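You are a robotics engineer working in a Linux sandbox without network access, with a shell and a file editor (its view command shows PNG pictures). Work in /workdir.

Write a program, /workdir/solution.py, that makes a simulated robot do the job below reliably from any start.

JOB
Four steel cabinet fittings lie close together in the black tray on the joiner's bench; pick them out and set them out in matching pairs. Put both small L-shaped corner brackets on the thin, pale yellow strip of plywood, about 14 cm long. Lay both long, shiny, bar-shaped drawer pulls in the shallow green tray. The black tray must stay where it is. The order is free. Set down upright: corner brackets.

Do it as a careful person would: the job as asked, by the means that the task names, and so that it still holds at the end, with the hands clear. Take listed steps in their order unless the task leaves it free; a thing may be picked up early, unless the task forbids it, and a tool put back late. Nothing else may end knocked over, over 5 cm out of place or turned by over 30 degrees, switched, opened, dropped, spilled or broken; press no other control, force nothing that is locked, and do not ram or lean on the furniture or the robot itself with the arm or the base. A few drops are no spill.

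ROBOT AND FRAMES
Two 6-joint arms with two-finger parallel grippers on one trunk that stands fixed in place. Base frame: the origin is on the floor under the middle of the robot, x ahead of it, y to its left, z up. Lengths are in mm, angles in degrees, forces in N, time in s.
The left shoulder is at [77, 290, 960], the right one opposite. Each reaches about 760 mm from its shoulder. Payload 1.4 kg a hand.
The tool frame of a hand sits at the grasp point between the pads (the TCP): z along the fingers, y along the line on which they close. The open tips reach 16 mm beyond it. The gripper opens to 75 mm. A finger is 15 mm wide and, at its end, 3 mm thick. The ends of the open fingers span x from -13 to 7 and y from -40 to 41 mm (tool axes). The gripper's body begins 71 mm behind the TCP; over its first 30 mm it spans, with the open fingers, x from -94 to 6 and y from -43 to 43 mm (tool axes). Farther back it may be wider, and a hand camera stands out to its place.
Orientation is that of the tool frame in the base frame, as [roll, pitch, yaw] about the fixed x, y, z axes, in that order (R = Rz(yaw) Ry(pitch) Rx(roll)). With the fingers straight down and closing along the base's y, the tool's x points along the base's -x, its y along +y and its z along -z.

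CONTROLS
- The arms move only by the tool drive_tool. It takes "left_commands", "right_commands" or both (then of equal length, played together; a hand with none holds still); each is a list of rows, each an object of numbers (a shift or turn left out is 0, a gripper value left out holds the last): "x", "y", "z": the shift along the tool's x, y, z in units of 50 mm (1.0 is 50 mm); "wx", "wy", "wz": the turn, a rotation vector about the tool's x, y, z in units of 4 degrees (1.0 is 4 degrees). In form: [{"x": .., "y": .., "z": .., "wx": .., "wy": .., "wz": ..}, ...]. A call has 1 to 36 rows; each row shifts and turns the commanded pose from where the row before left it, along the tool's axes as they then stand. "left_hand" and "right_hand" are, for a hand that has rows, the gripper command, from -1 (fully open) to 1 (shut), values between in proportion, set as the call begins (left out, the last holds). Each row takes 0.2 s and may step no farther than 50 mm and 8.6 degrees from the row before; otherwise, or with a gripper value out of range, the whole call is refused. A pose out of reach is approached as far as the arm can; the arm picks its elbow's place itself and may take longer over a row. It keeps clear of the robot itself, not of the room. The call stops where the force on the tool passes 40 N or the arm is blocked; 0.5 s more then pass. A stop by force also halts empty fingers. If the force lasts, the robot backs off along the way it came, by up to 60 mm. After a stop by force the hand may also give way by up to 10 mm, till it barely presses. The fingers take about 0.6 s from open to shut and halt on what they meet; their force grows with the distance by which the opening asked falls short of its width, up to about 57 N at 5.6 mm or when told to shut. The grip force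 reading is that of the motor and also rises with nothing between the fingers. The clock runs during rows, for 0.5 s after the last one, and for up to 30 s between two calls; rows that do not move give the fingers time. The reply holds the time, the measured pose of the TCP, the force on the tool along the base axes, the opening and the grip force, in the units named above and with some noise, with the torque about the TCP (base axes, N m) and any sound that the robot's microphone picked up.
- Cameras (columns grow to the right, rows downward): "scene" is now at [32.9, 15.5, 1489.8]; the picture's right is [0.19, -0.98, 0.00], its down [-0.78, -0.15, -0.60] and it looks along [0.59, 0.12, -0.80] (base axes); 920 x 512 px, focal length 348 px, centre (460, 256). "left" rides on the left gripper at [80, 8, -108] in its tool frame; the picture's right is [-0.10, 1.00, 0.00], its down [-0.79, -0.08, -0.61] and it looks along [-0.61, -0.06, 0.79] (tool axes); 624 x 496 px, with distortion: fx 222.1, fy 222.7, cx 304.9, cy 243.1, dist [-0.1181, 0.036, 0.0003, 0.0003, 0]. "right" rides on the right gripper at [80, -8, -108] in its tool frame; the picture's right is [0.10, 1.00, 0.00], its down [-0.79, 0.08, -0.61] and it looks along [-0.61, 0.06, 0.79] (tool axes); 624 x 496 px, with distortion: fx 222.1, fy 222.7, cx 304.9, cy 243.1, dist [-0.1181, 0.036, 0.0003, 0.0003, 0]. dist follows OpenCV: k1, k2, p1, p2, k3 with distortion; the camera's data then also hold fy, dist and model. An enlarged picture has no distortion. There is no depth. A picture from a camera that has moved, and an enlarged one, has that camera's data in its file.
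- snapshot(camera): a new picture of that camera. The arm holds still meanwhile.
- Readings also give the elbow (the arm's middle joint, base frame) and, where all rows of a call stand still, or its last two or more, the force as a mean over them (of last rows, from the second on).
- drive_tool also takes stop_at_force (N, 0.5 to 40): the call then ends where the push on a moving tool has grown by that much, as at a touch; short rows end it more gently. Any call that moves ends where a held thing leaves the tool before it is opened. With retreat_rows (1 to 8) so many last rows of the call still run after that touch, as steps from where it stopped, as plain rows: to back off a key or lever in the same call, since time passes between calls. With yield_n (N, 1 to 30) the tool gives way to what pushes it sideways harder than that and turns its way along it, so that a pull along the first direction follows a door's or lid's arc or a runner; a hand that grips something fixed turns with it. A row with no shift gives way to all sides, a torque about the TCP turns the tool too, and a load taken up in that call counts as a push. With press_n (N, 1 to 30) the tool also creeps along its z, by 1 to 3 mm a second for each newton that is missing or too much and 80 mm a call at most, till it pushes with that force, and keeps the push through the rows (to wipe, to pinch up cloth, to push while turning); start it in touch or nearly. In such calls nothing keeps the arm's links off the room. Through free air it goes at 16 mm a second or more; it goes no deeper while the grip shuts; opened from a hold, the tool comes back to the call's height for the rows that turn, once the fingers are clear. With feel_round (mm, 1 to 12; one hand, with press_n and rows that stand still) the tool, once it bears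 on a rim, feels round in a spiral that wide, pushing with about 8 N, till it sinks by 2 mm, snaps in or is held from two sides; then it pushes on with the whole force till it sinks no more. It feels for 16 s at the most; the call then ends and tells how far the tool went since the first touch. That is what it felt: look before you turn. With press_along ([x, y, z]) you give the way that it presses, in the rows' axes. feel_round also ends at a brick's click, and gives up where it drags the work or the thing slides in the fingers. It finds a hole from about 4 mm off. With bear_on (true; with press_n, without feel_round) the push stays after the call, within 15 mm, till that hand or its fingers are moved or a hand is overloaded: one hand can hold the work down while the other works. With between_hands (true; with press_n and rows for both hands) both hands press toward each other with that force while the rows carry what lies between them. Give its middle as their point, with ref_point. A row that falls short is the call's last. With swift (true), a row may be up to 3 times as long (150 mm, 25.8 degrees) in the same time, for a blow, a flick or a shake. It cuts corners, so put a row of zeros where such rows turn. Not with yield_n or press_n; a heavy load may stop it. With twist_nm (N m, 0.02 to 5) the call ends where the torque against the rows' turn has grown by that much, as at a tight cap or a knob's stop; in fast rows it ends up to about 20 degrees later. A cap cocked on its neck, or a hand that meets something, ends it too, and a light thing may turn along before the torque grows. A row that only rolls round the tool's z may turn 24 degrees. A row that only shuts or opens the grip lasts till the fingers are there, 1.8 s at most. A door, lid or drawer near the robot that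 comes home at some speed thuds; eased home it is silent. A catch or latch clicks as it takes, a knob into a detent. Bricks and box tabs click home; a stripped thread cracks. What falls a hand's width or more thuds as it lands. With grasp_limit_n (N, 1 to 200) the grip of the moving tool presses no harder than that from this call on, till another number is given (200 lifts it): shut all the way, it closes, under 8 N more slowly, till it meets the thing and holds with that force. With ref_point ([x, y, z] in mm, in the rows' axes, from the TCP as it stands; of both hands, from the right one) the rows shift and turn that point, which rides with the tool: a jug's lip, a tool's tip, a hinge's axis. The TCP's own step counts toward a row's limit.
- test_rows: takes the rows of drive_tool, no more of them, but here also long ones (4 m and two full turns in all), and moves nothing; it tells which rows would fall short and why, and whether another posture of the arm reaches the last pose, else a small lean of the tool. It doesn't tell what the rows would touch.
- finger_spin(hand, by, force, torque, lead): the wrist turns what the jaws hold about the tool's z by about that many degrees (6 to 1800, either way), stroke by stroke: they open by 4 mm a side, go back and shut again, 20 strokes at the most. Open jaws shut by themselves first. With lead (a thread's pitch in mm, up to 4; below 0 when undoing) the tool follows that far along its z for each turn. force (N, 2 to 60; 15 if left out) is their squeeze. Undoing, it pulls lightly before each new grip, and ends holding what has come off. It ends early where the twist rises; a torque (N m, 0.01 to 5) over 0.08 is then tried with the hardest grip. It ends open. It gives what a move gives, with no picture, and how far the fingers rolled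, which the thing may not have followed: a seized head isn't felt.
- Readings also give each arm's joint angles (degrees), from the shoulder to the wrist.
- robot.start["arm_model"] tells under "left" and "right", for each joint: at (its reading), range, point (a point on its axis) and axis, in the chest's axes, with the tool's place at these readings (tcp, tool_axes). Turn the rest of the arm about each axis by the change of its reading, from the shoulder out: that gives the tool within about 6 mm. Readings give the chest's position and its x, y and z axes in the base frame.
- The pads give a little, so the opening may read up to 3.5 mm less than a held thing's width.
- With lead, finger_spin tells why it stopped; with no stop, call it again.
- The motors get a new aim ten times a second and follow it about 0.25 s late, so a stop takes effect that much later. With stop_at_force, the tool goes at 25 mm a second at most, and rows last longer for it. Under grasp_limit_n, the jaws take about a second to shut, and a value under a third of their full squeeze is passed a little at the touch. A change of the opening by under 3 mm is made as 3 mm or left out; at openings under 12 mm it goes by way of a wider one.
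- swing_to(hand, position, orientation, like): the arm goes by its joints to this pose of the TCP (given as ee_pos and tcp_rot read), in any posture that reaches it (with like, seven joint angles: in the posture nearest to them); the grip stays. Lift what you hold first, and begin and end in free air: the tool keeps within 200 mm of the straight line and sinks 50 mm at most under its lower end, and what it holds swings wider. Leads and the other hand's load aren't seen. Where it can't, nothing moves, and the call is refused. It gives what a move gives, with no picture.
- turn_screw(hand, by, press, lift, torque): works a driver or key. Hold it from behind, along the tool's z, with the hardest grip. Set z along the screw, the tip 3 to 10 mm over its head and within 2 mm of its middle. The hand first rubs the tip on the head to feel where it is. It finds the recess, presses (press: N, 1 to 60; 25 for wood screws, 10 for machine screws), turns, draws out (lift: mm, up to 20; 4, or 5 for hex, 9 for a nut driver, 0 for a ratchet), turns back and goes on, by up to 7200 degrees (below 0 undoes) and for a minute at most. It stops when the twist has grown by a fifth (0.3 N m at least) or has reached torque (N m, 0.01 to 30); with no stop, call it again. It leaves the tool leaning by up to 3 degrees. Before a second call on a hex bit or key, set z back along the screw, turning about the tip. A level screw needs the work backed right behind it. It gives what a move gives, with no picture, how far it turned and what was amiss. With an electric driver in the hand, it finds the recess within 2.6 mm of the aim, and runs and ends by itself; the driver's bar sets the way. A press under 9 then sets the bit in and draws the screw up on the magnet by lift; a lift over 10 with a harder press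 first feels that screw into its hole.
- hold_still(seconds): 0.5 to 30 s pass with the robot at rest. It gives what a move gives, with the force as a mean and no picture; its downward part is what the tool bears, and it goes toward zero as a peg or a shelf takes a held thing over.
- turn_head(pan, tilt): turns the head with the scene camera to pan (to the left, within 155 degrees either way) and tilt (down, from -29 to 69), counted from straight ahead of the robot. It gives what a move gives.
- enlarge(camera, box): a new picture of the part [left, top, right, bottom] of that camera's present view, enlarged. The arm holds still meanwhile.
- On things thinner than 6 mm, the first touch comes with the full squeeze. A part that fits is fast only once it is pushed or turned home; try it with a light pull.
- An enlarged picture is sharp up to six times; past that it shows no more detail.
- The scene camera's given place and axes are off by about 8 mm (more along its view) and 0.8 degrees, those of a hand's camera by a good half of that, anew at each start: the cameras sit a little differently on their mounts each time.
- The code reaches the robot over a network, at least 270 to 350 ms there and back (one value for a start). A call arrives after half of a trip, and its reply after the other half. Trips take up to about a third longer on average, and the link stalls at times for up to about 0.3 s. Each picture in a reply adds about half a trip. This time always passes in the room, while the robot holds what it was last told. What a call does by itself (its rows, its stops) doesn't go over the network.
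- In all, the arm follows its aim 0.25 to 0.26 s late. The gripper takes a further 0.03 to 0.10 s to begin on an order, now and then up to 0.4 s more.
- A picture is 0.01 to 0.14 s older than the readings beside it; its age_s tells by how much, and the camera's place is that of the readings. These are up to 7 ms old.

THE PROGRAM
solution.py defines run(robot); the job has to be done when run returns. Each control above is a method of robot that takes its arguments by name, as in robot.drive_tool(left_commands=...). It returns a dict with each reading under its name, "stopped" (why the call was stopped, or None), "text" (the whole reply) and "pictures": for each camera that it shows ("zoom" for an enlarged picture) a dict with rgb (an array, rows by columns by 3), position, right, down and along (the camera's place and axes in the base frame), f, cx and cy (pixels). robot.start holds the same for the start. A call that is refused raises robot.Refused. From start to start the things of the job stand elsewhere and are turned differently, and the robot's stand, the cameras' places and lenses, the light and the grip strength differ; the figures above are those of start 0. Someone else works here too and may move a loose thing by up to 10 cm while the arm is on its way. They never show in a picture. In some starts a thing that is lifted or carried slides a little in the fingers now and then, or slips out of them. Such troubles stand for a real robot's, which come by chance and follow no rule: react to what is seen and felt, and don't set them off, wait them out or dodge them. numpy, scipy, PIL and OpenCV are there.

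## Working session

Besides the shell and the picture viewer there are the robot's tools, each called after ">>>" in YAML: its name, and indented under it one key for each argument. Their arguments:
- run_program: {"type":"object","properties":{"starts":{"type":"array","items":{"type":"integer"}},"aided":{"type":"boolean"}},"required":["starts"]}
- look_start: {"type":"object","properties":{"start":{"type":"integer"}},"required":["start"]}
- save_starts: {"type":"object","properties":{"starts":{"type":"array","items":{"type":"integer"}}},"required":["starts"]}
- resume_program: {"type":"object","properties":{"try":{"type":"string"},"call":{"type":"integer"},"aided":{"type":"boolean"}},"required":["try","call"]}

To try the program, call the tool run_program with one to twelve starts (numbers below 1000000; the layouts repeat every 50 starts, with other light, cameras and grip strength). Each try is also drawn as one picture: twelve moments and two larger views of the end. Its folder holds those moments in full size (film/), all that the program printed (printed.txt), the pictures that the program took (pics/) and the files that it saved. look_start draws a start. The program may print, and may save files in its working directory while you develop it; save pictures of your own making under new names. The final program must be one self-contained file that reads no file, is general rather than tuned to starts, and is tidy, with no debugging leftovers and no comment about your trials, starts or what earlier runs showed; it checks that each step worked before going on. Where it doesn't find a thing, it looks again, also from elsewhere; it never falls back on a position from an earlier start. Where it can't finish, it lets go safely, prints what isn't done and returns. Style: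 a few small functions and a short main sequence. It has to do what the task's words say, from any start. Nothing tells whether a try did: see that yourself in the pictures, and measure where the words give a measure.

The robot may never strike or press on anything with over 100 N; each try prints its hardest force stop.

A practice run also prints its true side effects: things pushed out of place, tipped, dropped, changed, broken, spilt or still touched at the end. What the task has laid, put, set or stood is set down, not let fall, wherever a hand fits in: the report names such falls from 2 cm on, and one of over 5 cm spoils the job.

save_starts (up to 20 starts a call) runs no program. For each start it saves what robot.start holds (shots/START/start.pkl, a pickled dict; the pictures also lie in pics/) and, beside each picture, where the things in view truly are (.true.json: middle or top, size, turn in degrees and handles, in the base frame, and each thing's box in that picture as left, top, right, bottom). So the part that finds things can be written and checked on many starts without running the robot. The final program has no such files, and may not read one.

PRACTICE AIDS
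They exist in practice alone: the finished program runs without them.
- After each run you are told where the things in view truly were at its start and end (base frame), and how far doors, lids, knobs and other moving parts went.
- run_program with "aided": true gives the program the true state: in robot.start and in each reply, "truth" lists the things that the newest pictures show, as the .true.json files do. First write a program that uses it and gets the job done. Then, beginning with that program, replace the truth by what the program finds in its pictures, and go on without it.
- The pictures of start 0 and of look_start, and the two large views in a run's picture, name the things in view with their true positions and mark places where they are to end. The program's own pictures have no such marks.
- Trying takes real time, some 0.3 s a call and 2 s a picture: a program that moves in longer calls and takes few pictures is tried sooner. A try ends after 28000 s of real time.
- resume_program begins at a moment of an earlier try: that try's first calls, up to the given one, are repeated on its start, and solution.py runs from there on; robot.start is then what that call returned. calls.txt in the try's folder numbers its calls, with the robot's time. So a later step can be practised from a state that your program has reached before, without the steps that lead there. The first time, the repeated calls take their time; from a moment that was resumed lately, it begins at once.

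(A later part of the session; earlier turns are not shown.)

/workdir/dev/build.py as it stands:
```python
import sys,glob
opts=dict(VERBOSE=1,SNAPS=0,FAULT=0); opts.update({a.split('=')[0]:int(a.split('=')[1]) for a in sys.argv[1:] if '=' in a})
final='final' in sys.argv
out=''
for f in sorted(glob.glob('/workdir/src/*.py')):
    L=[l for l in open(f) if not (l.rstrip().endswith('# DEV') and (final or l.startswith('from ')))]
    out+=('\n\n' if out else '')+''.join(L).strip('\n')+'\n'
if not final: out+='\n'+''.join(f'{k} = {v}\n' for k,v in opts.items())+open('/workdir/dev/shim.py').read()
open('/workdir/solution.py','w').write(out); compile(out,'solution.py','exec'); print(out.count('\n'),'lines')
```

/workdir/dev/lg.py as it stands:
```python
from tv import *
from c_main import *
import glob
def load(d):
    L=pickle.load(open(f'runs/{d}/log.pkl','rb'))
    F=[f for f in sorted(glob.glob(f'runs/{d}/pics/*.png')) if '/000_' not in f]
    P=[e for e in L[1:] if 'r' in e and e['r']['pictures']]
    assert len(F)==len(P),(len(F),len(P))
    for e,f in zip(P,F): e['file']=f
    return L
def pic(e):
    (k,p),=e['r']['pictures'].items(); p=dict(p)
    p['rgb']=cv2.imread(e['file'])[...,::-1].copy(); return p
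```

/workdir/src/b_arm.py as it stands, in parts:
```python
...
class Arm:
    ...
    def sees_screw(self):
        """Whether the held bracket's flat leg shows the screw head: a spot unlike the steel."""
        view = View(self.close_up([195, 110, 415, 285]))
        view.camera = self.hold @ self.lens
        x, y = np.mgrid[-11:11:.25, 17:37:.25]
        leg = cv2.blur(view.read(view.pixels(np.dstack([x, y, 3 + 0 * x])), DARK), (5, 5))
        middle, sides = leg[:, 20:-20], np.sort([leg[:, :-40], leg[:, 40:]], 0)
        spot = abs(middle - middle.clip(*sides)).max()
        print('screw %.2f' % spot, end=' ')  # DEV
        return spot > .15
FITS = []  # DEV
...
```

```bash
cd /workdir && sed -i 's/return spot > .15/return spot > .11/' src/b_arm.py && python3 dev/build.py final && cp solution.py final_v5.py && rm -rf src_v5 && cp -r src src_v5 && grep -n -i "dev\b\|print(\|note(\|SCORES\|FITS" solution.py; python3 - <<'EOF'
import glob,re,random,os
used={int(re.findall(r'(\d+)$',d)[0]) for d in glob.glob('runs/*_start*')+glob.glob('shots/*')+glob.glob('start*') if re.findall(r'(\d+)$',d)}
random.seed(2027); lay=list(range(50)); random.shuffle(lay)
N=[l+50*random.randrange(100,19999) for l in lay]; assert not set(N)&used
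open('dev/final_numbers.txt','w').write(repr(N)); print(N)
EOF
sed -n '/^def next_job/,$p' solution.py
```

```text
1121 lines
386:def peaks(scores, poses, apart, count):
389:        best = poses[scores.argmax()]
391:        scores[(np.hypot(*(poses - best)[:, :2].T) < apart)
459:        scores = [scorer(Thing(kind, poses.mean(0)), rough=True)(poses, 3) for poses in grids]
460:        for pose in peaks(np.hstack(scores), np.vstack(grids), 10, 10):
476:    """Scores a fitting by the evidence on its upward faces."""
518:    """Scores a fitting by how much of its outline lies on edges that the things don't explain."""
724:        view, pivot, fits = View(picture, GRIPPER_IN_PICTURE), self.pose[:3, 3], []
732:            fits.append((shares, view.camera))
733:        shares, camera = max(fits, key=lambda fit: fit[0] @ weight)
1104:    print('Not set down in its place:', ', '.join(missing(settled(things, laid))))
1119:            print(f'Setback: {setback}.')
[453081, 684033, 637078, 935636, 151902, 295546, 452049, 968203, 123401, 133759, 923677, 828765, 691132, 116848, 809342, 381588, 361535, 62814, 195212, 501373, 969887, 835660, 152647, 886357, 51216, 963913, 203280, 217594, 557076, 747124, 27758, 217434, 51469, 13671, 553854, 613918, 845767, 472939, 826622, 634045, 795343, 762761, 341490, 628275, 760470, 309041, 787350, 445605, 398779, 999556]
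def next_job(arms, things, laid, tried):
    """The arm and the fitting that go together most easily, and have been tried least."""
    def effort(job):
        arm, fitting = job
        again = sum(np.allclose(fitting.pose[:2], pose[:2], atol=15)
                    for other, pose in tried if other is arm)
        return best_grasp(arm, fitting, things).cost + 8 * again

    fittings = without(things[len(HOLDERS):], settled(things, laid))
    if not fittings:
        raise Setback('not all fittings are in sight')
    return min(product(arms, fittings), key=effort)


def move_one(arms, things, laid, tried):
    """Puts the fitting in hand, or else the next one, in its place; stands a fallen bracket up."""
    arm = next((arm for arm in arms if arm.load), None)
    if not arm:
        arm, fitting = next_job(arms, things, laid, tried)
        tried.append((arm, fitting.pose))
        pick_up(arm, fitting, things)
        things = without(things, [fitting])
    fitting = set_down(arm, things)
    if is_home(fitting, things):
        laid.append(fitting)


def give_up(arms, things, laid):
    """Puts back what is in hand, clears the hands away and tells what is left to do."""
    for arm in arms:
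        with suppress(Setback, arm.robot.Refused):
            if arm.load:
                put_back(arm, things)
        with suppress(Setback, arm.robot.Refused):
            arm.park()
    print('Not set down in its place:', ', '.join(missing(settled(things, laid))))


def run(robot):
    arms, things, laid, tried, setbacks = [Arm(robot, side) for side in PARKED], [], [], [], 0
    for arm in arms:
        with suppress(Setback, robot.Refused):
            arm.measure_lens()
    while setbacks < 9 and len(tried) < 16:
        try:
            things = survey(robot, arms, *HEAD_POSES[setbacks % len(HEAD_POSES)])
            if not missing(settled(things, laid)):
                return
            move_one(arms, things, laid, tried)
        except (Setback, robot.Refused) as setback:
            print(f'Setback: {setback}.')
            setbacks += 1
    give_up(arms, things, laid)
```

>>> run_program:
  starts: [453081,684033,637078,935636,151902,295546,452049,968203,123401,133759,923677,828765]

```text
start 453081: the program ran to its end; ended at 407 s after 198 calls; force stops 0; side effects: none; picture: runs/025_start453081/film.png
truly, at the start (base frame, mm): corner bracket middle [546.0, 57.0, 824.0], turned 0.0 degrees; plywood shim middle [492.0, -74.0, 804.0], turned -118.0 degrees; corner bracket middle [606.0, 57.0, 824.0], turned 0.0 degrees; steel drawer pull middle [580.0, 90.0, 809.0], turned 0.0 degrees; kit tray top [590.0, 220.0, 804.0], turned 0.0 degrees; steel drawer pull middle [585.0, 124.0, 809.0], turned 0.0 degrees; kit tray middle [590.0, 220.0, 815.0], turned 0.0 degrees; screw tray middle [590.0, 90.0, 822.0], turned 0.0 degrees
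truly, at the end (base frame, mm): corner bracket middle [586.0, -28.0, 828.0], turned 58.0 degrees; plywood shim middle [569.0, -57.0, 804.0], turned -119.0 degrees; corner bracket middle [560.0, -93.0, 828.0], turned 62.0 degrees; steel drawer pull middle [592.0, 205.0, 809.0], turned 0.0 degrees; kit tray top [590.0, 220.0, 804.0], turned 0.0 degrees; steel drawer pull middle [589.0, 247.0, 809.0], turned 0.0 degrees; kit tray middle [590.0, 220.0, 815.0], turned 0.0 degrees; ash caul middle [660.0, 350.0, 817.0], turned -5.0 degrees; mitred rail middle [704.0, -513.0, 822.0], turned 33.0 degrees
Setback: the strip holder is not where it was.

start 684033: the program ran to its end; ended at 366 s after 181 calls; force stops 0; side effects: none; picture: runs/025_start684033/film.png
truly, at the start (base frame, mm): corner bracket middle [496.0, 57.0, 824.0], turned 0.0 degrees; plywood shim middle [589.0, -101.0, 804.0], turned 48.0 degrees; corner bracket middle [556.0, 57.0, 824.0], turned 0.0 degrees; steel drawer pull middle [530.0, 90.0, 809.0], turned 0.0 degrees; kit tray top [540.0, 220.0, 804.0], turned 0.0 degrees; steel drawer pull middle [535.0, 124.0, 809.0], turned 0.0 degrees; kit tray middle [540.0, 220.0, 815.0], turned 0.0 degrees; screw tray middle [540.0, 90.0, 822.0], turned 0.0 degrees; ash caul middle [610.0, 350.0, 817.0], turned -5.0 degrees
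truly, at the end (base frame, mm): corner bracket middle [611.0, -79.0, 828.0], turned -42.0 degrees; plywood shim middle [589.0, -101.0, 804.0], turned 48.0 degrees; corner bracket middle [565.0, -127.0, 828.0], turned 44.0 degrees; steel drawer pull middle [542.0, 205.0, 809.0], turned -1.0 degrees; kit tray top [540.0, 220.0, 804.0], turned 0.0 degrees; steel drawer pull middle [542.0, 248.0, 809.0], turned 0.0 degrees; kit tray middle [540.0, 220.0, 815.0], turned 0.0 degrees; ash caul middle [610.0, 350.0, 817.0], turned -5.0 degrees; mitred rail middle [654.0, -513.0, 822.0], turned 33.0 degrees; screw tray middle [541.0, 84.0, 822.0], turned -1.0 degrees; bed slat middle [694.0, 520.0, 848.0], turned -4.0 degrees

start 637078: the program ran to its end; ended at 353 s after 177 calls; force stops 0; side effects: none; picture: runs/025_start637078/film.png
truly, at the start (base frame, mm): corner bracket middle [446.0, 7.0, 824.0], turned 0.0 degrees; plywood shim middle [483.0, -195.0, 804.0], turned -5.0 degrees; corner bracket middle [506.0, 7.0, 824.0], turned 0.0 degrees; steel drawer pull middle [480.0, 40.0, 809.0], turned 0.0 degrees; kit tray top [490.0, 170.0, 804.0], turned 0.0 degrees; steel drawer pull middle [485.0, 74.0, 809.0], turned 0.0 degrees; kit tray middle [490.0, 170.0, 815.0], turned 0.0 degrees; screw tray middle [490.0, 40.0, 822.0], turned 0.0 degrees; ash caul middle [560.0, 300.0, 817.0], turned -5.0 degrees
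truly, at the end (base frame, mm): corner bracket middle [517.0, -204.0, 828.0], turned -4.0 degrees; plywood shim middle [483.0, -195.0, 804.0], turned -5.0 degrees; corner bracket middle [451.0, -193.0, 828.0], turned -6.0 degrees; steel drawer pull middle [491.0, 154.0, 809.0], turned 0.0 degrees; kit tray top [490.0, 170.0, 804.0], turned 0.0 degrees; steel drawer pull middle [490.0, 195.0, 809.0], turned -1.0 degrees; ash caul middle [560.0, 300.0, 817.0], turned -5.0 degrees; kit tray middle [490.0, 170.0, 815.0], turned 0.0 degrees; mitred rail middle [604.0, -563.0, 822.0], turned 33.0 degrees; bed slat middle [644.0, 470.0, 848.0], turned -4.0 degrees; bed slat middle [655.0, 420.0, 820.0], turned -4.0 degrees; bed slat middle [657.0, 488.0, 820.0], turned -4.0 degrees; bed slat middle [670.0, 520.0, 864.0], turned -4.0 degrees; bed slat middle [654.0, 588.0, 864.0], turned -4.0 degrees; bed slat middle [644.0, 606.0, 848.0], turned -4.0 degrees; bed slat middle [655.0, 638.0, 880.0], turned -4.0 degrees

start 935636: the program ran to its end; ended at 397 s after 191 calls; force stops 0; side effects: none; picture: runs/025_start935636/film.png
truly, at the start (base frame, mm): corner bracket middle [546.0, -43.0, 824.0], turned 0.0 degrees; plywood shim middle [547.0, -231.0, 804.0], turned 178.0 degrees; corner bracket middle [606.0, -43.0, 824.0], turned 0.0 degrees; steel drawer pull middle [580.0, -10.0, 809.0], turned 0.0 degrees; steel drawer pull middle [585.0, 24.0, 809.0], turned 0.0 degrees; screw tray middle [590.0, -10.0, 822.0], turned 0.0 degrees
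truly, at the end (base frame, mm): corner bracket middle [575.0, -230.0, 828.0], turned -95.0 degrees; plywood shim middle [547.0, -231.0, 804.0], turned 178.0 degrees; corner bracket middle [513.0, -230.0, 828.0], turned -91.0 degrees; steel drawer pull middle [697.0, 146.0, 809.0], turned -1.0 degrees; kit tray top [696.0, 119.0, 804.0], turned 178.0 degrees; steel drawer pull middle [696.0, 105.0, 809.0], turned -1.0 degrees; ash caul middle [660.0, 250.0, 817.0], turned -5.0 degrees

start 151902: the program ran to its end; ended at 450 s after 210 calls; force stops 0; side effects: none; picture: runs/025_start151902/film.png
truly, at the start (base frame, mm): corner bracket middle [496.0, 7.0, 824.0], turned 0.0 degrees; plywood shim middle [488.0, -102.0, 804.0], turned -48.0 degrees; corner bracket middle [556.0, 7.0, 824.0], turned 0.0 degrees; steel drawer pull middle [530.0, 40.0, 809.0], turned 0.0 degrees; kit tray top [510.0, 182.0, 804.0], turned -2.0 degrees; steel drawer pull middle [535.0, 74.0, 809.0], turned 0.0 degrees; kit tray middle [510.0, 182.0, 815.0], turned -2.0 degrees; screw tray middle [540.0, 40.0, 822.0], turned 0.0 degrees; ash caul middle [610.0, 300.0, 817.0], turned -5.0 degrees
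truly, at the end (base frame, mm): corner bracket middle [470.0, -74.0, 828.0], turned -48.0 degrees; plywood shim middle [489.0, -102.0, 804.0], turned -48.0 degrees; corner bracket middle [513.0, -130.0, 828.0], turned 40.0 degrees; steel drawer pull middle [511.0, 165.0, 809.0], turned -2.0 degrees; kit tray top [510.0, 182.0, 804.0], turned -2.0 degrees; steel drawer pull middle [511.0, 210.0, 809.0], turned -2.0 degrees; kit tray middle [510.0, 182.0, 815.0], turned -2.0 degrees; ash caul middle [610.0, 300.0, 817.0], turned -5.0 degrees; mitred rail middle [654.0, -563.0, 822.0], turned 33.0 degrees; bed slat middle [694.0, 470.0, 848.0], turned -4.0 degrees; bed slat middle [705.0, 420.0, 820.0], turned -4.0 degrees
Setback: the pull has slipped out.

start 295546: the program ran to its end; ended at 438 s after 214 calls; force stops 0; side effects: none; picture: runs/025_start295546/film.png
truly, at the start (base frame, mm): corner bracket middle [496.0, 7.0, 824.0], turned 0.0 degrees; plywood shim middle [467.0, -155.0, 804.0], turned -4.0 degrees; corner bracket middle [556.0, 7.0, 824.0], turned 0.0 degrees; steel drawer pull middle [530.0, 40.0, 809.0], turned 0.0 degrees; kit tray top [558.0, 176.0, 804.0], turned -175.0 degrees; steel drawer pull middle [535.0, 74.0, 809.0], turned 0.0 degrees; kit tray middle [558.0, 176.0, 815.0], turned -175.0 degrees; screw tray middle [540.0, 40.0, 822.0], turned 0.0 degrees; ash caul middle [610.0, 300.0, 817.0], turned -5.0 degrees
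truly, at the end (base frame, mm): corner bracket middle [501.0, -159.0, 828.0], turned -3.0 degrees; plywood shim middle [467.0, -155.0, 804.0], turned -4.0 degrees; corner bracket middle [435.0, -155.0, 828.0], turned -7.0 degrees; steel drawer pull middle [562.0, 161.0, 809.0], turned 5.0 degrees; kit tray top [558.0, 178.0, 804.0], turned -175.0 degrees; steel drawer pull middle [556.0, 205.0, 809.0], turned 4.0 degrees; ash caul middle [610.0, 300.0, 817.0], turned -5.0 degrees; kit tray middle [558.0, 178.0, 815.0], turned -175.0 degrees; mitred rail middle [654.0, -563.0, 822.0], turned 33.0 degrees; bed slat middle [694.0, 470.0, 848.0], turned -4.0 degrees; bed slat middle [705.0, 420.0, 820.0], turned -4.0 degrees
Setback: the pull has slipped out.

start 452049: the program ran to its end; ended at 373 s after 182 calls; force stops 0; side effects: none; picture: runs/025_start452049/film.png
truly, at the start (base frame, mm): corner bracket middle [496.0, 7.0, 824.0], turned 0.0 degrees; plywood shim middle [609.0, -134.0, 804.0], turned 154.0 degrees; corner bracket middle [556.0, 7.0, 824.0], turned 0.0 degrees; steel drawer pull middle [530.0, 40.0, 809.0], turned 0.0 degrees; kit tray top [540.0, 170.0, 804.0], turned 0.0 degrees; steel drawer pull middle [535.0, 74.0, 809.0], turned 0.0 degrees; kit tray middle [540.0, 170.0, 815.0], turned 0.0 degrees; screw tray middle [540.0, 40.0, 822.0], turned 0.0 degrees; ash caul middle [610.0, 300.0, 817.0], turned -5.0 degrees
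truly, at the end (base frame, mm): corner bracket middle [581.0, -122.0, 828.0], turned -26.0 degrees; plywood shim middle [609.0, -134.0, 804.0], turned 154.0 degrees; corner bracket middle [646.0, -149.0, 828.0], turned -20.0 degrees; steel drawer pull middle [541.0, 151.0, 809.0], turned 0.0 degrees; kit tray top [540.0, 170.0, 804.0], turned 0.0 degrees; steel drawer pull middle [539.0, 197.0, 809.0], turned 0.0 degrees; ash caul middle [610.0, 300.0, 817.0], turned -5.0 degrees; kit tray middle [540.0, 170.0, 815.0], turned 0.0 degrees; mitred rail middle [654.0, -563.0, 822.0], turned 33.0 degrees; bed slat middle [694.0, 470.0, 848.0], turned -4.0 degrees; bed slat middle [705.0, 420.0, 820.0], turned -4.0 degrees

start 968203: the program ran to its end; ended at 374 s after 183 calls; force stops 0; side effects: none; picture: runs/025_start968203/film.png
truly, at the start (base frame, mm): corner bracket middle [496.0, 7.0, 824.0], turned 0.0 degrees; plywood shim middle [446.0, -83.0, 804.0], turned -176.0 degrees; corner bracket middle [556.0, 7.0, 824.0], turned 0.0 degrees; steel drawer pull middle [530.0, 40.0, 809.0], turned 0.0 degrees; kit tray top [499.0, 173.0, 804.0], turned -177.0 degrees; steel drawer pull middle [535.0, 74.0, 809.0], turned 0.0 degrees; kit tray middle [499.0, 173.0, 815.0], turned -177.0 degrees; screw tray middle [540.0, 40.0, 822.0], turned 0.0 degrees; ash caul middle [610.0, 300.0, 817.0], turned -5.0 degrees
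truly, at the end (base frame, mm): corner bracket middle [413.0, -87.0, 828.0], turned 4.0 degrees; plywood shim middle [446.0, -83.0, 804.0], turned -176.0 degrees; corner bracket middle [480.0, -83.0, 828.0], turned 3.0 degrees; steel drawer pull middle [501.0, 156.0, 809.0], turned 3.0 degrees; kit tray top [499.0, 173.0, 804.0], turned -177.0 degrees; steel drawer pull middle [499.0, 201.0, 809.0], turned 3.0 degrees; kit tray middle [499.0, 173.0, 815.0], turned -177.0 degrees; ash caul middle [610.0, 300.0, 817.0], turned -5.0 degrees; mitred rail middle [654.0, -563.0, 822.0], turned 33.0 degrees; bed slat middle [694.0, 470.0, 848.0], turned -4.0 degrees; bed slat middle [705.0, 420.0, 820.0], turned -4.0 degrees

start 123401: the program ran to its end; ended at 367 s after 179 calls; force stops 0; side effects: none; picture: runs/025_start123401/film.png
truly, at the start (base frame, mm): corner bracket middle [496.0, -43.0, 824.0], turned 0.0 degrees; plywood shim middle [520.0, -243.0, 804.0], turned -151.0 degrees; corner bracket middle [556.0, -43.0, 824.0], turned 0.0 degrees; steel drawer pull middle [530.0, -10.0, 809.0], turned 0.0 degrees; kit tray top [540.0, 120.0, 804.0], turned 0.0 degrees; steel drawer pull middle [535.0, 24.0, 809.0], turned 0.0 degrees; screw tray middle [540.0, -10.0, 822.0], turned 0.0 degrees; kit tray middle [540.0, 120.0, 815.0], turned 0.0 degrees; ash caul middle [610.0, 250.0, 817.0], turned -5.0 degrees
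truly, at the end (base frame, mm): corner bracket middle [491.0, -255.0, 828.0], turned -151.0 degrees; plywood shim middle [520.0, -243.0, 804.0], turned -151.0 degrees; corner bracket middle [546.0, -228.0, 828.0], turned -61.0 degrees; steel drawer pull middle [541.0, 105.0, 809.0], turned 0.0 degrees; kit tray top [540.0, 120.0, 804.0], turned 0.0 degrees; steel drawer pull middle [542.0, 147.0, 809.0], turned -1.0 degrees; ash caul middle [610.0, 250.0, 817.0], turned -5.0 degrees; kit tray middle [540.0, 120.0, 815.0], turned 0.0 degrees; bed slat middle [694.0, 420.0, 848.0], turned -4.0 degrees; mitred rail middle [654.0, -613.0, 822.0], turned 33.0 degrees; bed slat middle [705.0, 370.0, 820.0], turned -4.0 degrees

start 133759: the program ran to its end; ended at 358 s after 179 calls; force stops 0; side effects: none; picture: runs/025_start133759/film.png
truly, at the start (base frame, mm): corner bracket middle [496.0, 7.0, 824.0], turned 0.0 degrees; plywood shim middle [561.0, -199.0, 804.0], turned -94.0 degrees; corner bracket middle [556.0, 7.0, 824.0], turned 0.0 degrees; steel drawer pull middle [530.0, 40.0, 809.0], turned 0.0 degrees; kit tray top [540.0, 170.0, 804.0], turned 0.0 degrees; steel drawer pull middle [535.0, 74.0, 809.0], turned 0.0 degrees; kit tray middle [540.0, 170.0, 815.0], turned 0.0 degrees; screw tray middle [540.0, 40.0, 822.0], turned 0.0 degrees; ash caul middle [610.0, 300.0, 817.0], turned -5.0 degrees
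truly, at the end (base frame, mm): corner bracket middle [559.0, -230.0, 828.0], turned -92.0 degrees; plywood shim middle [561.0, -199.0, 804.0], turned -94.0 degrees; corner bracket middle [566.0, -165.0, 828.0], turned -97.0 degrees; steel drawer pull middle [543.0, 198.0, 809.0], turned 0.0 degrees; kit tray top [540.0, 170.0, 804.0], turned 0.0 degrees; steel drawer pull middle [541.0, 154.0, 809.0], turned 0.0 degrees; ash caul middle [610.0, 300.0, 817.0], turned -5.0 degrees; kit tray middle [540.0, 170.0, 815.0], turned 0.0 degrees; mitred rail middle [654.0, -563.0, 822.0], turned 33.0 degrees; bed slat middle [694.0, 470.0, 848.0], turned -4.0 degrees; bed slat middle [705.0, 420.0, 820.0], turned -4.0 degrees

start 923677: the program ran to its end; ended at 376 s after 182 calls; force stops 0; side effects: none; picture: runs/025_start923677/film.png
truly, at the start (base frame, mm): corner bracket middle [446.0, -43.0, 824.0], turned 0.0 degrees; plywood shim middle [449.0, -218.0, 804.0], turned -173.0 degrees; corner bracket middle [506.0, -43.0, 824.0], turned 0.0 degrees; steel drawer pull middle [480.0, -10.0, 809.0], turned 0.0 degrees; kit tray top [497.0, 117.0, 804.0], turned 178.0 degrees; steel drawer pull middle [485.0, 24.0, 809.0], turned 0.0 degrees; kit tray middle [497.0, 117.0, 815.0], turned 178.0 degrees; screw tray middle [490.0, -10.0, 822.0], turned 0.0 degrees; ash caul middle [560.0, 250.0, 817.0], turned -5.0 degrees
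truly, at the end (base frame, mm): corner bracket middle [415.0, -221.0, 828.0], turned -83.0 degrees; plywood shim middle [449.0, -218.0, 804.0], turned -173.0 degrees; corner bracket middle [484.0, -213.0, 828.0], turned -82.0 degrees; steel drawer pull middle [499.0, 144.0, 809.0], turned -3.0 degrees; kit tray top [497.0, 117.0, 804.0], turned 178.0 degrees; steel drawer pull middle [497.0, 101.0, 809.0], turned -3.0 degrees; ash caul middle [560.0, 250.0, 817.0], turned -5.0 degrees; bed slat middle [644.0, 420.0, 848.0], turned -4.0 degrees; kit tray middle [497.0, 117.0, 815.0], turned 178.0 degrees; bed slat middle [655.0, 370.0, 820.0], turned -4.0 degrees; bed slat middle [670.0, 470.0, 864.0], turned -4.0 degrees; bed slat middle [657.0, 438.0, 820.0], turned -4.0 degrees; bed slat middle [654.0, 538.0, 864.0], turned -4.0 degrees; mitred rail middle [604.0, -613.0, 822.0], turned 33.0 degrees; bed slat middle [644.0, 556.0, 848.0], turned -4.0 degrees; bed slat middle [655.0, 588.0, 880.0], turned -4.0 degrees

start 828765: the program ran to its end; ended at 377 s after 184 calls; force stops 0; side effects: none; picture: runs/025_start828765/film.png
truly, at the start (base frame, mm): corner bracket middle [496.0, -43.0, 824.0], turned 0.0 degrees; plywood shim middle [509.0, -200.0, 804.0], turned -89.0 degrees; corner bracket middle [556.0, -43.0, 824.0], turned 0.0 degrees; steel drawer pull middle [530.0, -10.0, 809.0], turned 0.0 degrees; kit tray top [540.0, 120.0, 804.0], turned 0.0 degrees; steel drawer pull middle [535.0, 24.0, 809.0], turned 0.0 degrees; kit tray middle [540.0, 120.0, 815.0], turned 0.0 degrees; screw tray middle [540.0, -10.0, 822.0], turned 0.0 degrees; ash caul middle [610.0, 250.0, 817.0], turned -5.0 degrees
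truly, at the end (base frame, mm): corner bracket middle [508.0, -234.0, 828.0], turned -88.0 degrees; plywood shim middle [509.0, -200.0, 804.0], turned -89.0 degrees; corner bracket middle [510.0, -168.0, 828.0], turned -89.0 degrees; steel drawer pull middle [543.0, 148.0, 809.0], turned 0.0 degrees; kit tray top [540.0, 120.0, 804.0], turned 0.0 degrees; steel drawer pull middle [543.0, 104.0, 809.0], turned 0.0 degrees; ash caul middle [610.0, 250.0, 817.0], turned -5.0 degrees; kit tray middle [540.0, 120.0, 815.0], turned 0.0 degrees; bed slat middle [694.0, 420.0, 848.0], turned -4.0 degrees; bed slat middle [705.0, 370.0, 820.0], turned -4.0 degrees; bed slat middle [707.0, 438.0, 820.0], turned -4.0 degrees; bed slat middle [720.0, 470.0, 864.0], turned -4.0 degrees; bed slat middle [704.0, 538.0, 864.0], turned -4.0 degrees; mitred rail middle [654.0, -613.0, 822.0], turned 33.0 degrees; bed slat middle [694.0, 556.0, 848.0], turned -4.0 degrees
```

View /workdir/runs/025_start684033/film.png

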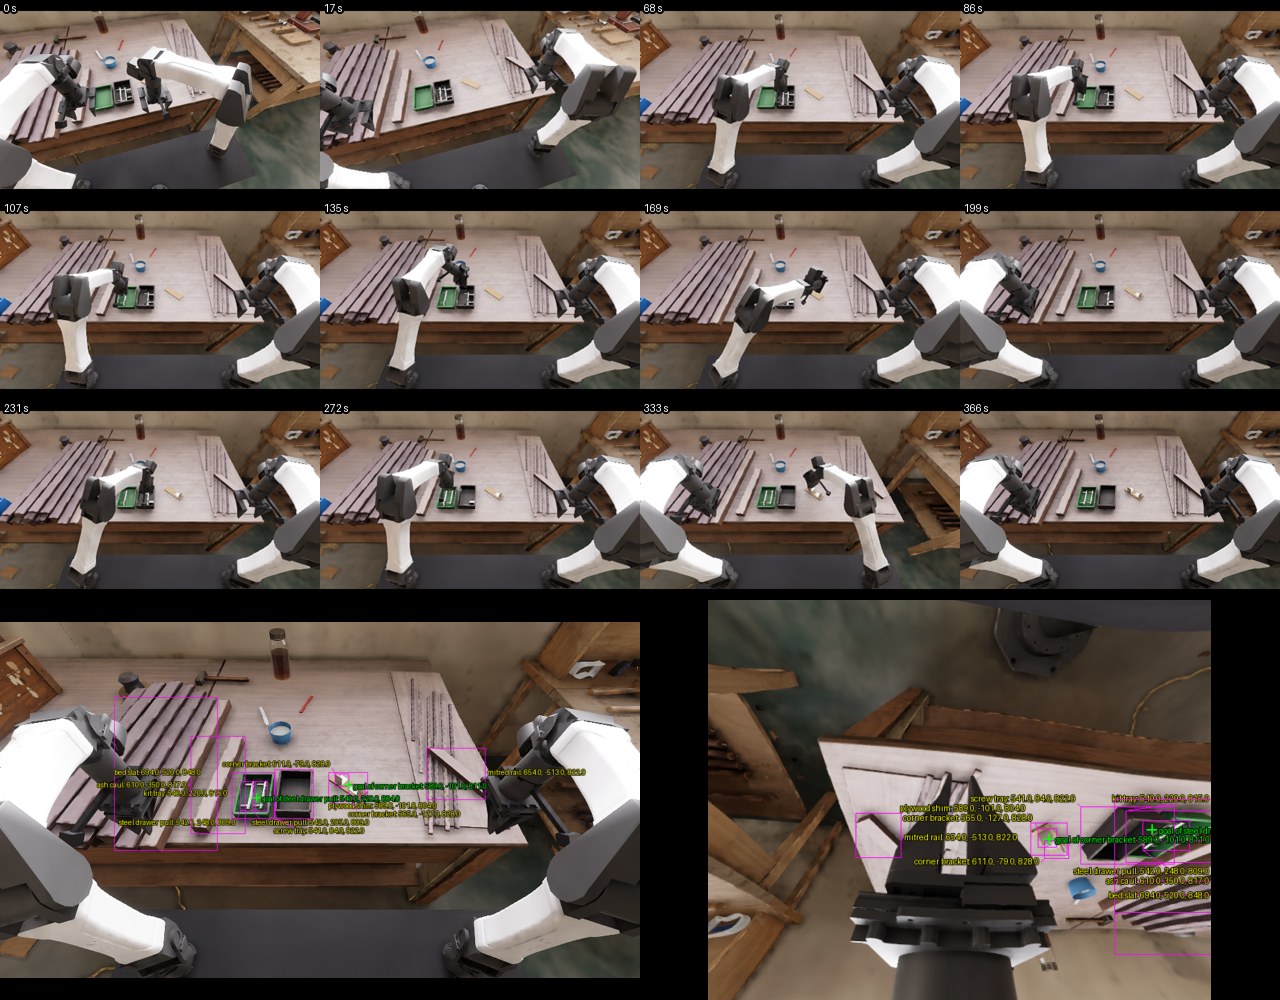

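```bash
cd /workdir && cat > dev/tray.py <<'EOF'
# how far did the black tray move in aided runs, and in which step?
from lg import *
import os
tot=[]
for d in sorted(glob.glob('runs/%s_start*'%(sys.argv[1] if len(sys.argv)>1 else '0[12]*'))):
    if not os.path.exists(d+'/log.pkl') or int(d[5:8])<16: continue
    L=pickle.load(open(d+'/log.pkl','rb')); P=[]; tag=''; ev=[]
    for e in L:
        if e['call']=='note': tag=e['tag']+'/'+e['side'][0]
        if e['call']=='survey': tag='survey'
        t=[x for x in e.get('r',{}).get('truth') or [] if x['name']=='screw tray' and 'centre' in x]
        if t:
            p=np.array(t[0]['centre'][:2])
            if P and np.linalg.norm(p-P[-1])>1.2:
                s='left' if 'left_commands' in e['kw'] else 'right'
                ev.append((e['n'],tag,(p-P[-1]).round().astype(int).tolist(),e['r'].get(s+'_grip_width')))
            P.append(p)
    if P:
        tot.append(np.linalg.norm(P[-1]-P[0]))
        if tot[-1]>3: print(d[5:],tot[-1].round(1),ev[:4])
print(len(tot),np.percentile(tot,[50,75,90,100]).round(1))
EOF
python3 dev/tray.py | cut -c1-200
```

```text
017_start700120 4.0 []
017_start700142 4.0 [(269, 'shut/l', [0, 2], 9.9)]
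018_start700213 9.0 [(179, 'down/r', [1, -4], 10.0), (181, 'shut/r', [-1, -3], 10.0), (182, 'shut/r', [0, -2], 10.0)]
019_start700303 3.2 [(33, 'down/l', [0, 2], 10.0)]
019_start700327 3.2 [(74, 'down/l', [0, 3], 10.0), (100, 'down/l', [0, 2], 10.0), (137, 'down/r', [0, -2], 2.0)]
019_start700331 7.2 [(33, 'down/l', [0, 2], 10.1), (106, 'down/l', [2, -8], 10.1)]
022_start700370 3.2 [(89, 'down/l', [0, 2], 10.0), (171, 'down/l', [1, 2], 10.0)]
022_start700393 5.0 []
024_start700415 6.3 [(157, 'down/l', [2, -7], 9.9)]
52 [2.  2.4 3.9 9. ]
```

```bash
cd /workdir && cmp solution.py final_v5.py && echo same && wc -l solution.py && grep -n -i -E "truth|open\(|imwrite|\.save\(|pickle|FAULT|debug|trial|start[0-9]" solution.py | head -20; sed -n 1,40p solution.py
```

```text
same
1121 solution.py
20:RANDOM = np.random.default_rng(0)
"""Sorts the fittings out of the black tray: brackets onto the strip, pulls into the green tray.

The head camera maps the bench by fitting models of the things to enlarged pictures. The same
fit, on a hand camera's picture, tells where that hand truly is. Units: mm and degrees.
"""
from collections import Counter, namedtuple
from contextlib import suppress
from copy import copy
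from functools import cached_property
from itertools import combinations, product

import cv2
import numpy as np
from scipy.spatial.transform import Rotation

BENCH = 800.0
WORK_AREA = (260, -360, 820, 360)  # x and y from, x and y to
DARK, GREEN, YELLOW, PALE = range(4)
X, Y, Z = np.eye(3)
RANDOM = np.random.default_rng(0)

Thing = namedtuple('Thing', 'kind pose')  # pose: x, y, z of its underside, yaw


def walls(x, y, width, height):
    return [((-x, -y, 0), (width - x, y, height)), ((x - width, -y, 0), (x, y, height)),
            ((-x, -y, 0), (x, width - y, height)), ((-x, y - width, 0), (x, y, height))]


# Each thing as boxes. A fitting's first box runs along x and is where it is pinched.
BOXES = {kind: np.array(boxes, float) for kind, boxes in {
    'black': walls(88, 58, 7, 45),
    'green': walls(88, 58, 7, 30),
    'strip': walls(70, 25, .5, 8),  # its sides
    'bracket': [((-16, -1.5, 0), (16, 1.5, 40)), ((-16, 1.5, 0), (16, 38.5, 3))],
    'lying bracket': [((-20, -1.5, 0), (20, 1.5, 32)), ((17, 1.5, 0), (20, 38.5, 32))],
    'pull': [((-60, -5.5, 0), (60, 5.5, 10.3)),
             ((-49, 5.5, 0), (-40, 28.5, 9.4)), ((40, 5.5, 0), (49, 28.5, 9.4))],
    'upturned pull': [((-60, -5.5, 0), (60, 5.5, 10.3)),
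                      ((-49, -4.5, 10.3), (-40, 4.5, 34)), ((40, -4.5, 10.3), (49, 4.5, 34))],
```

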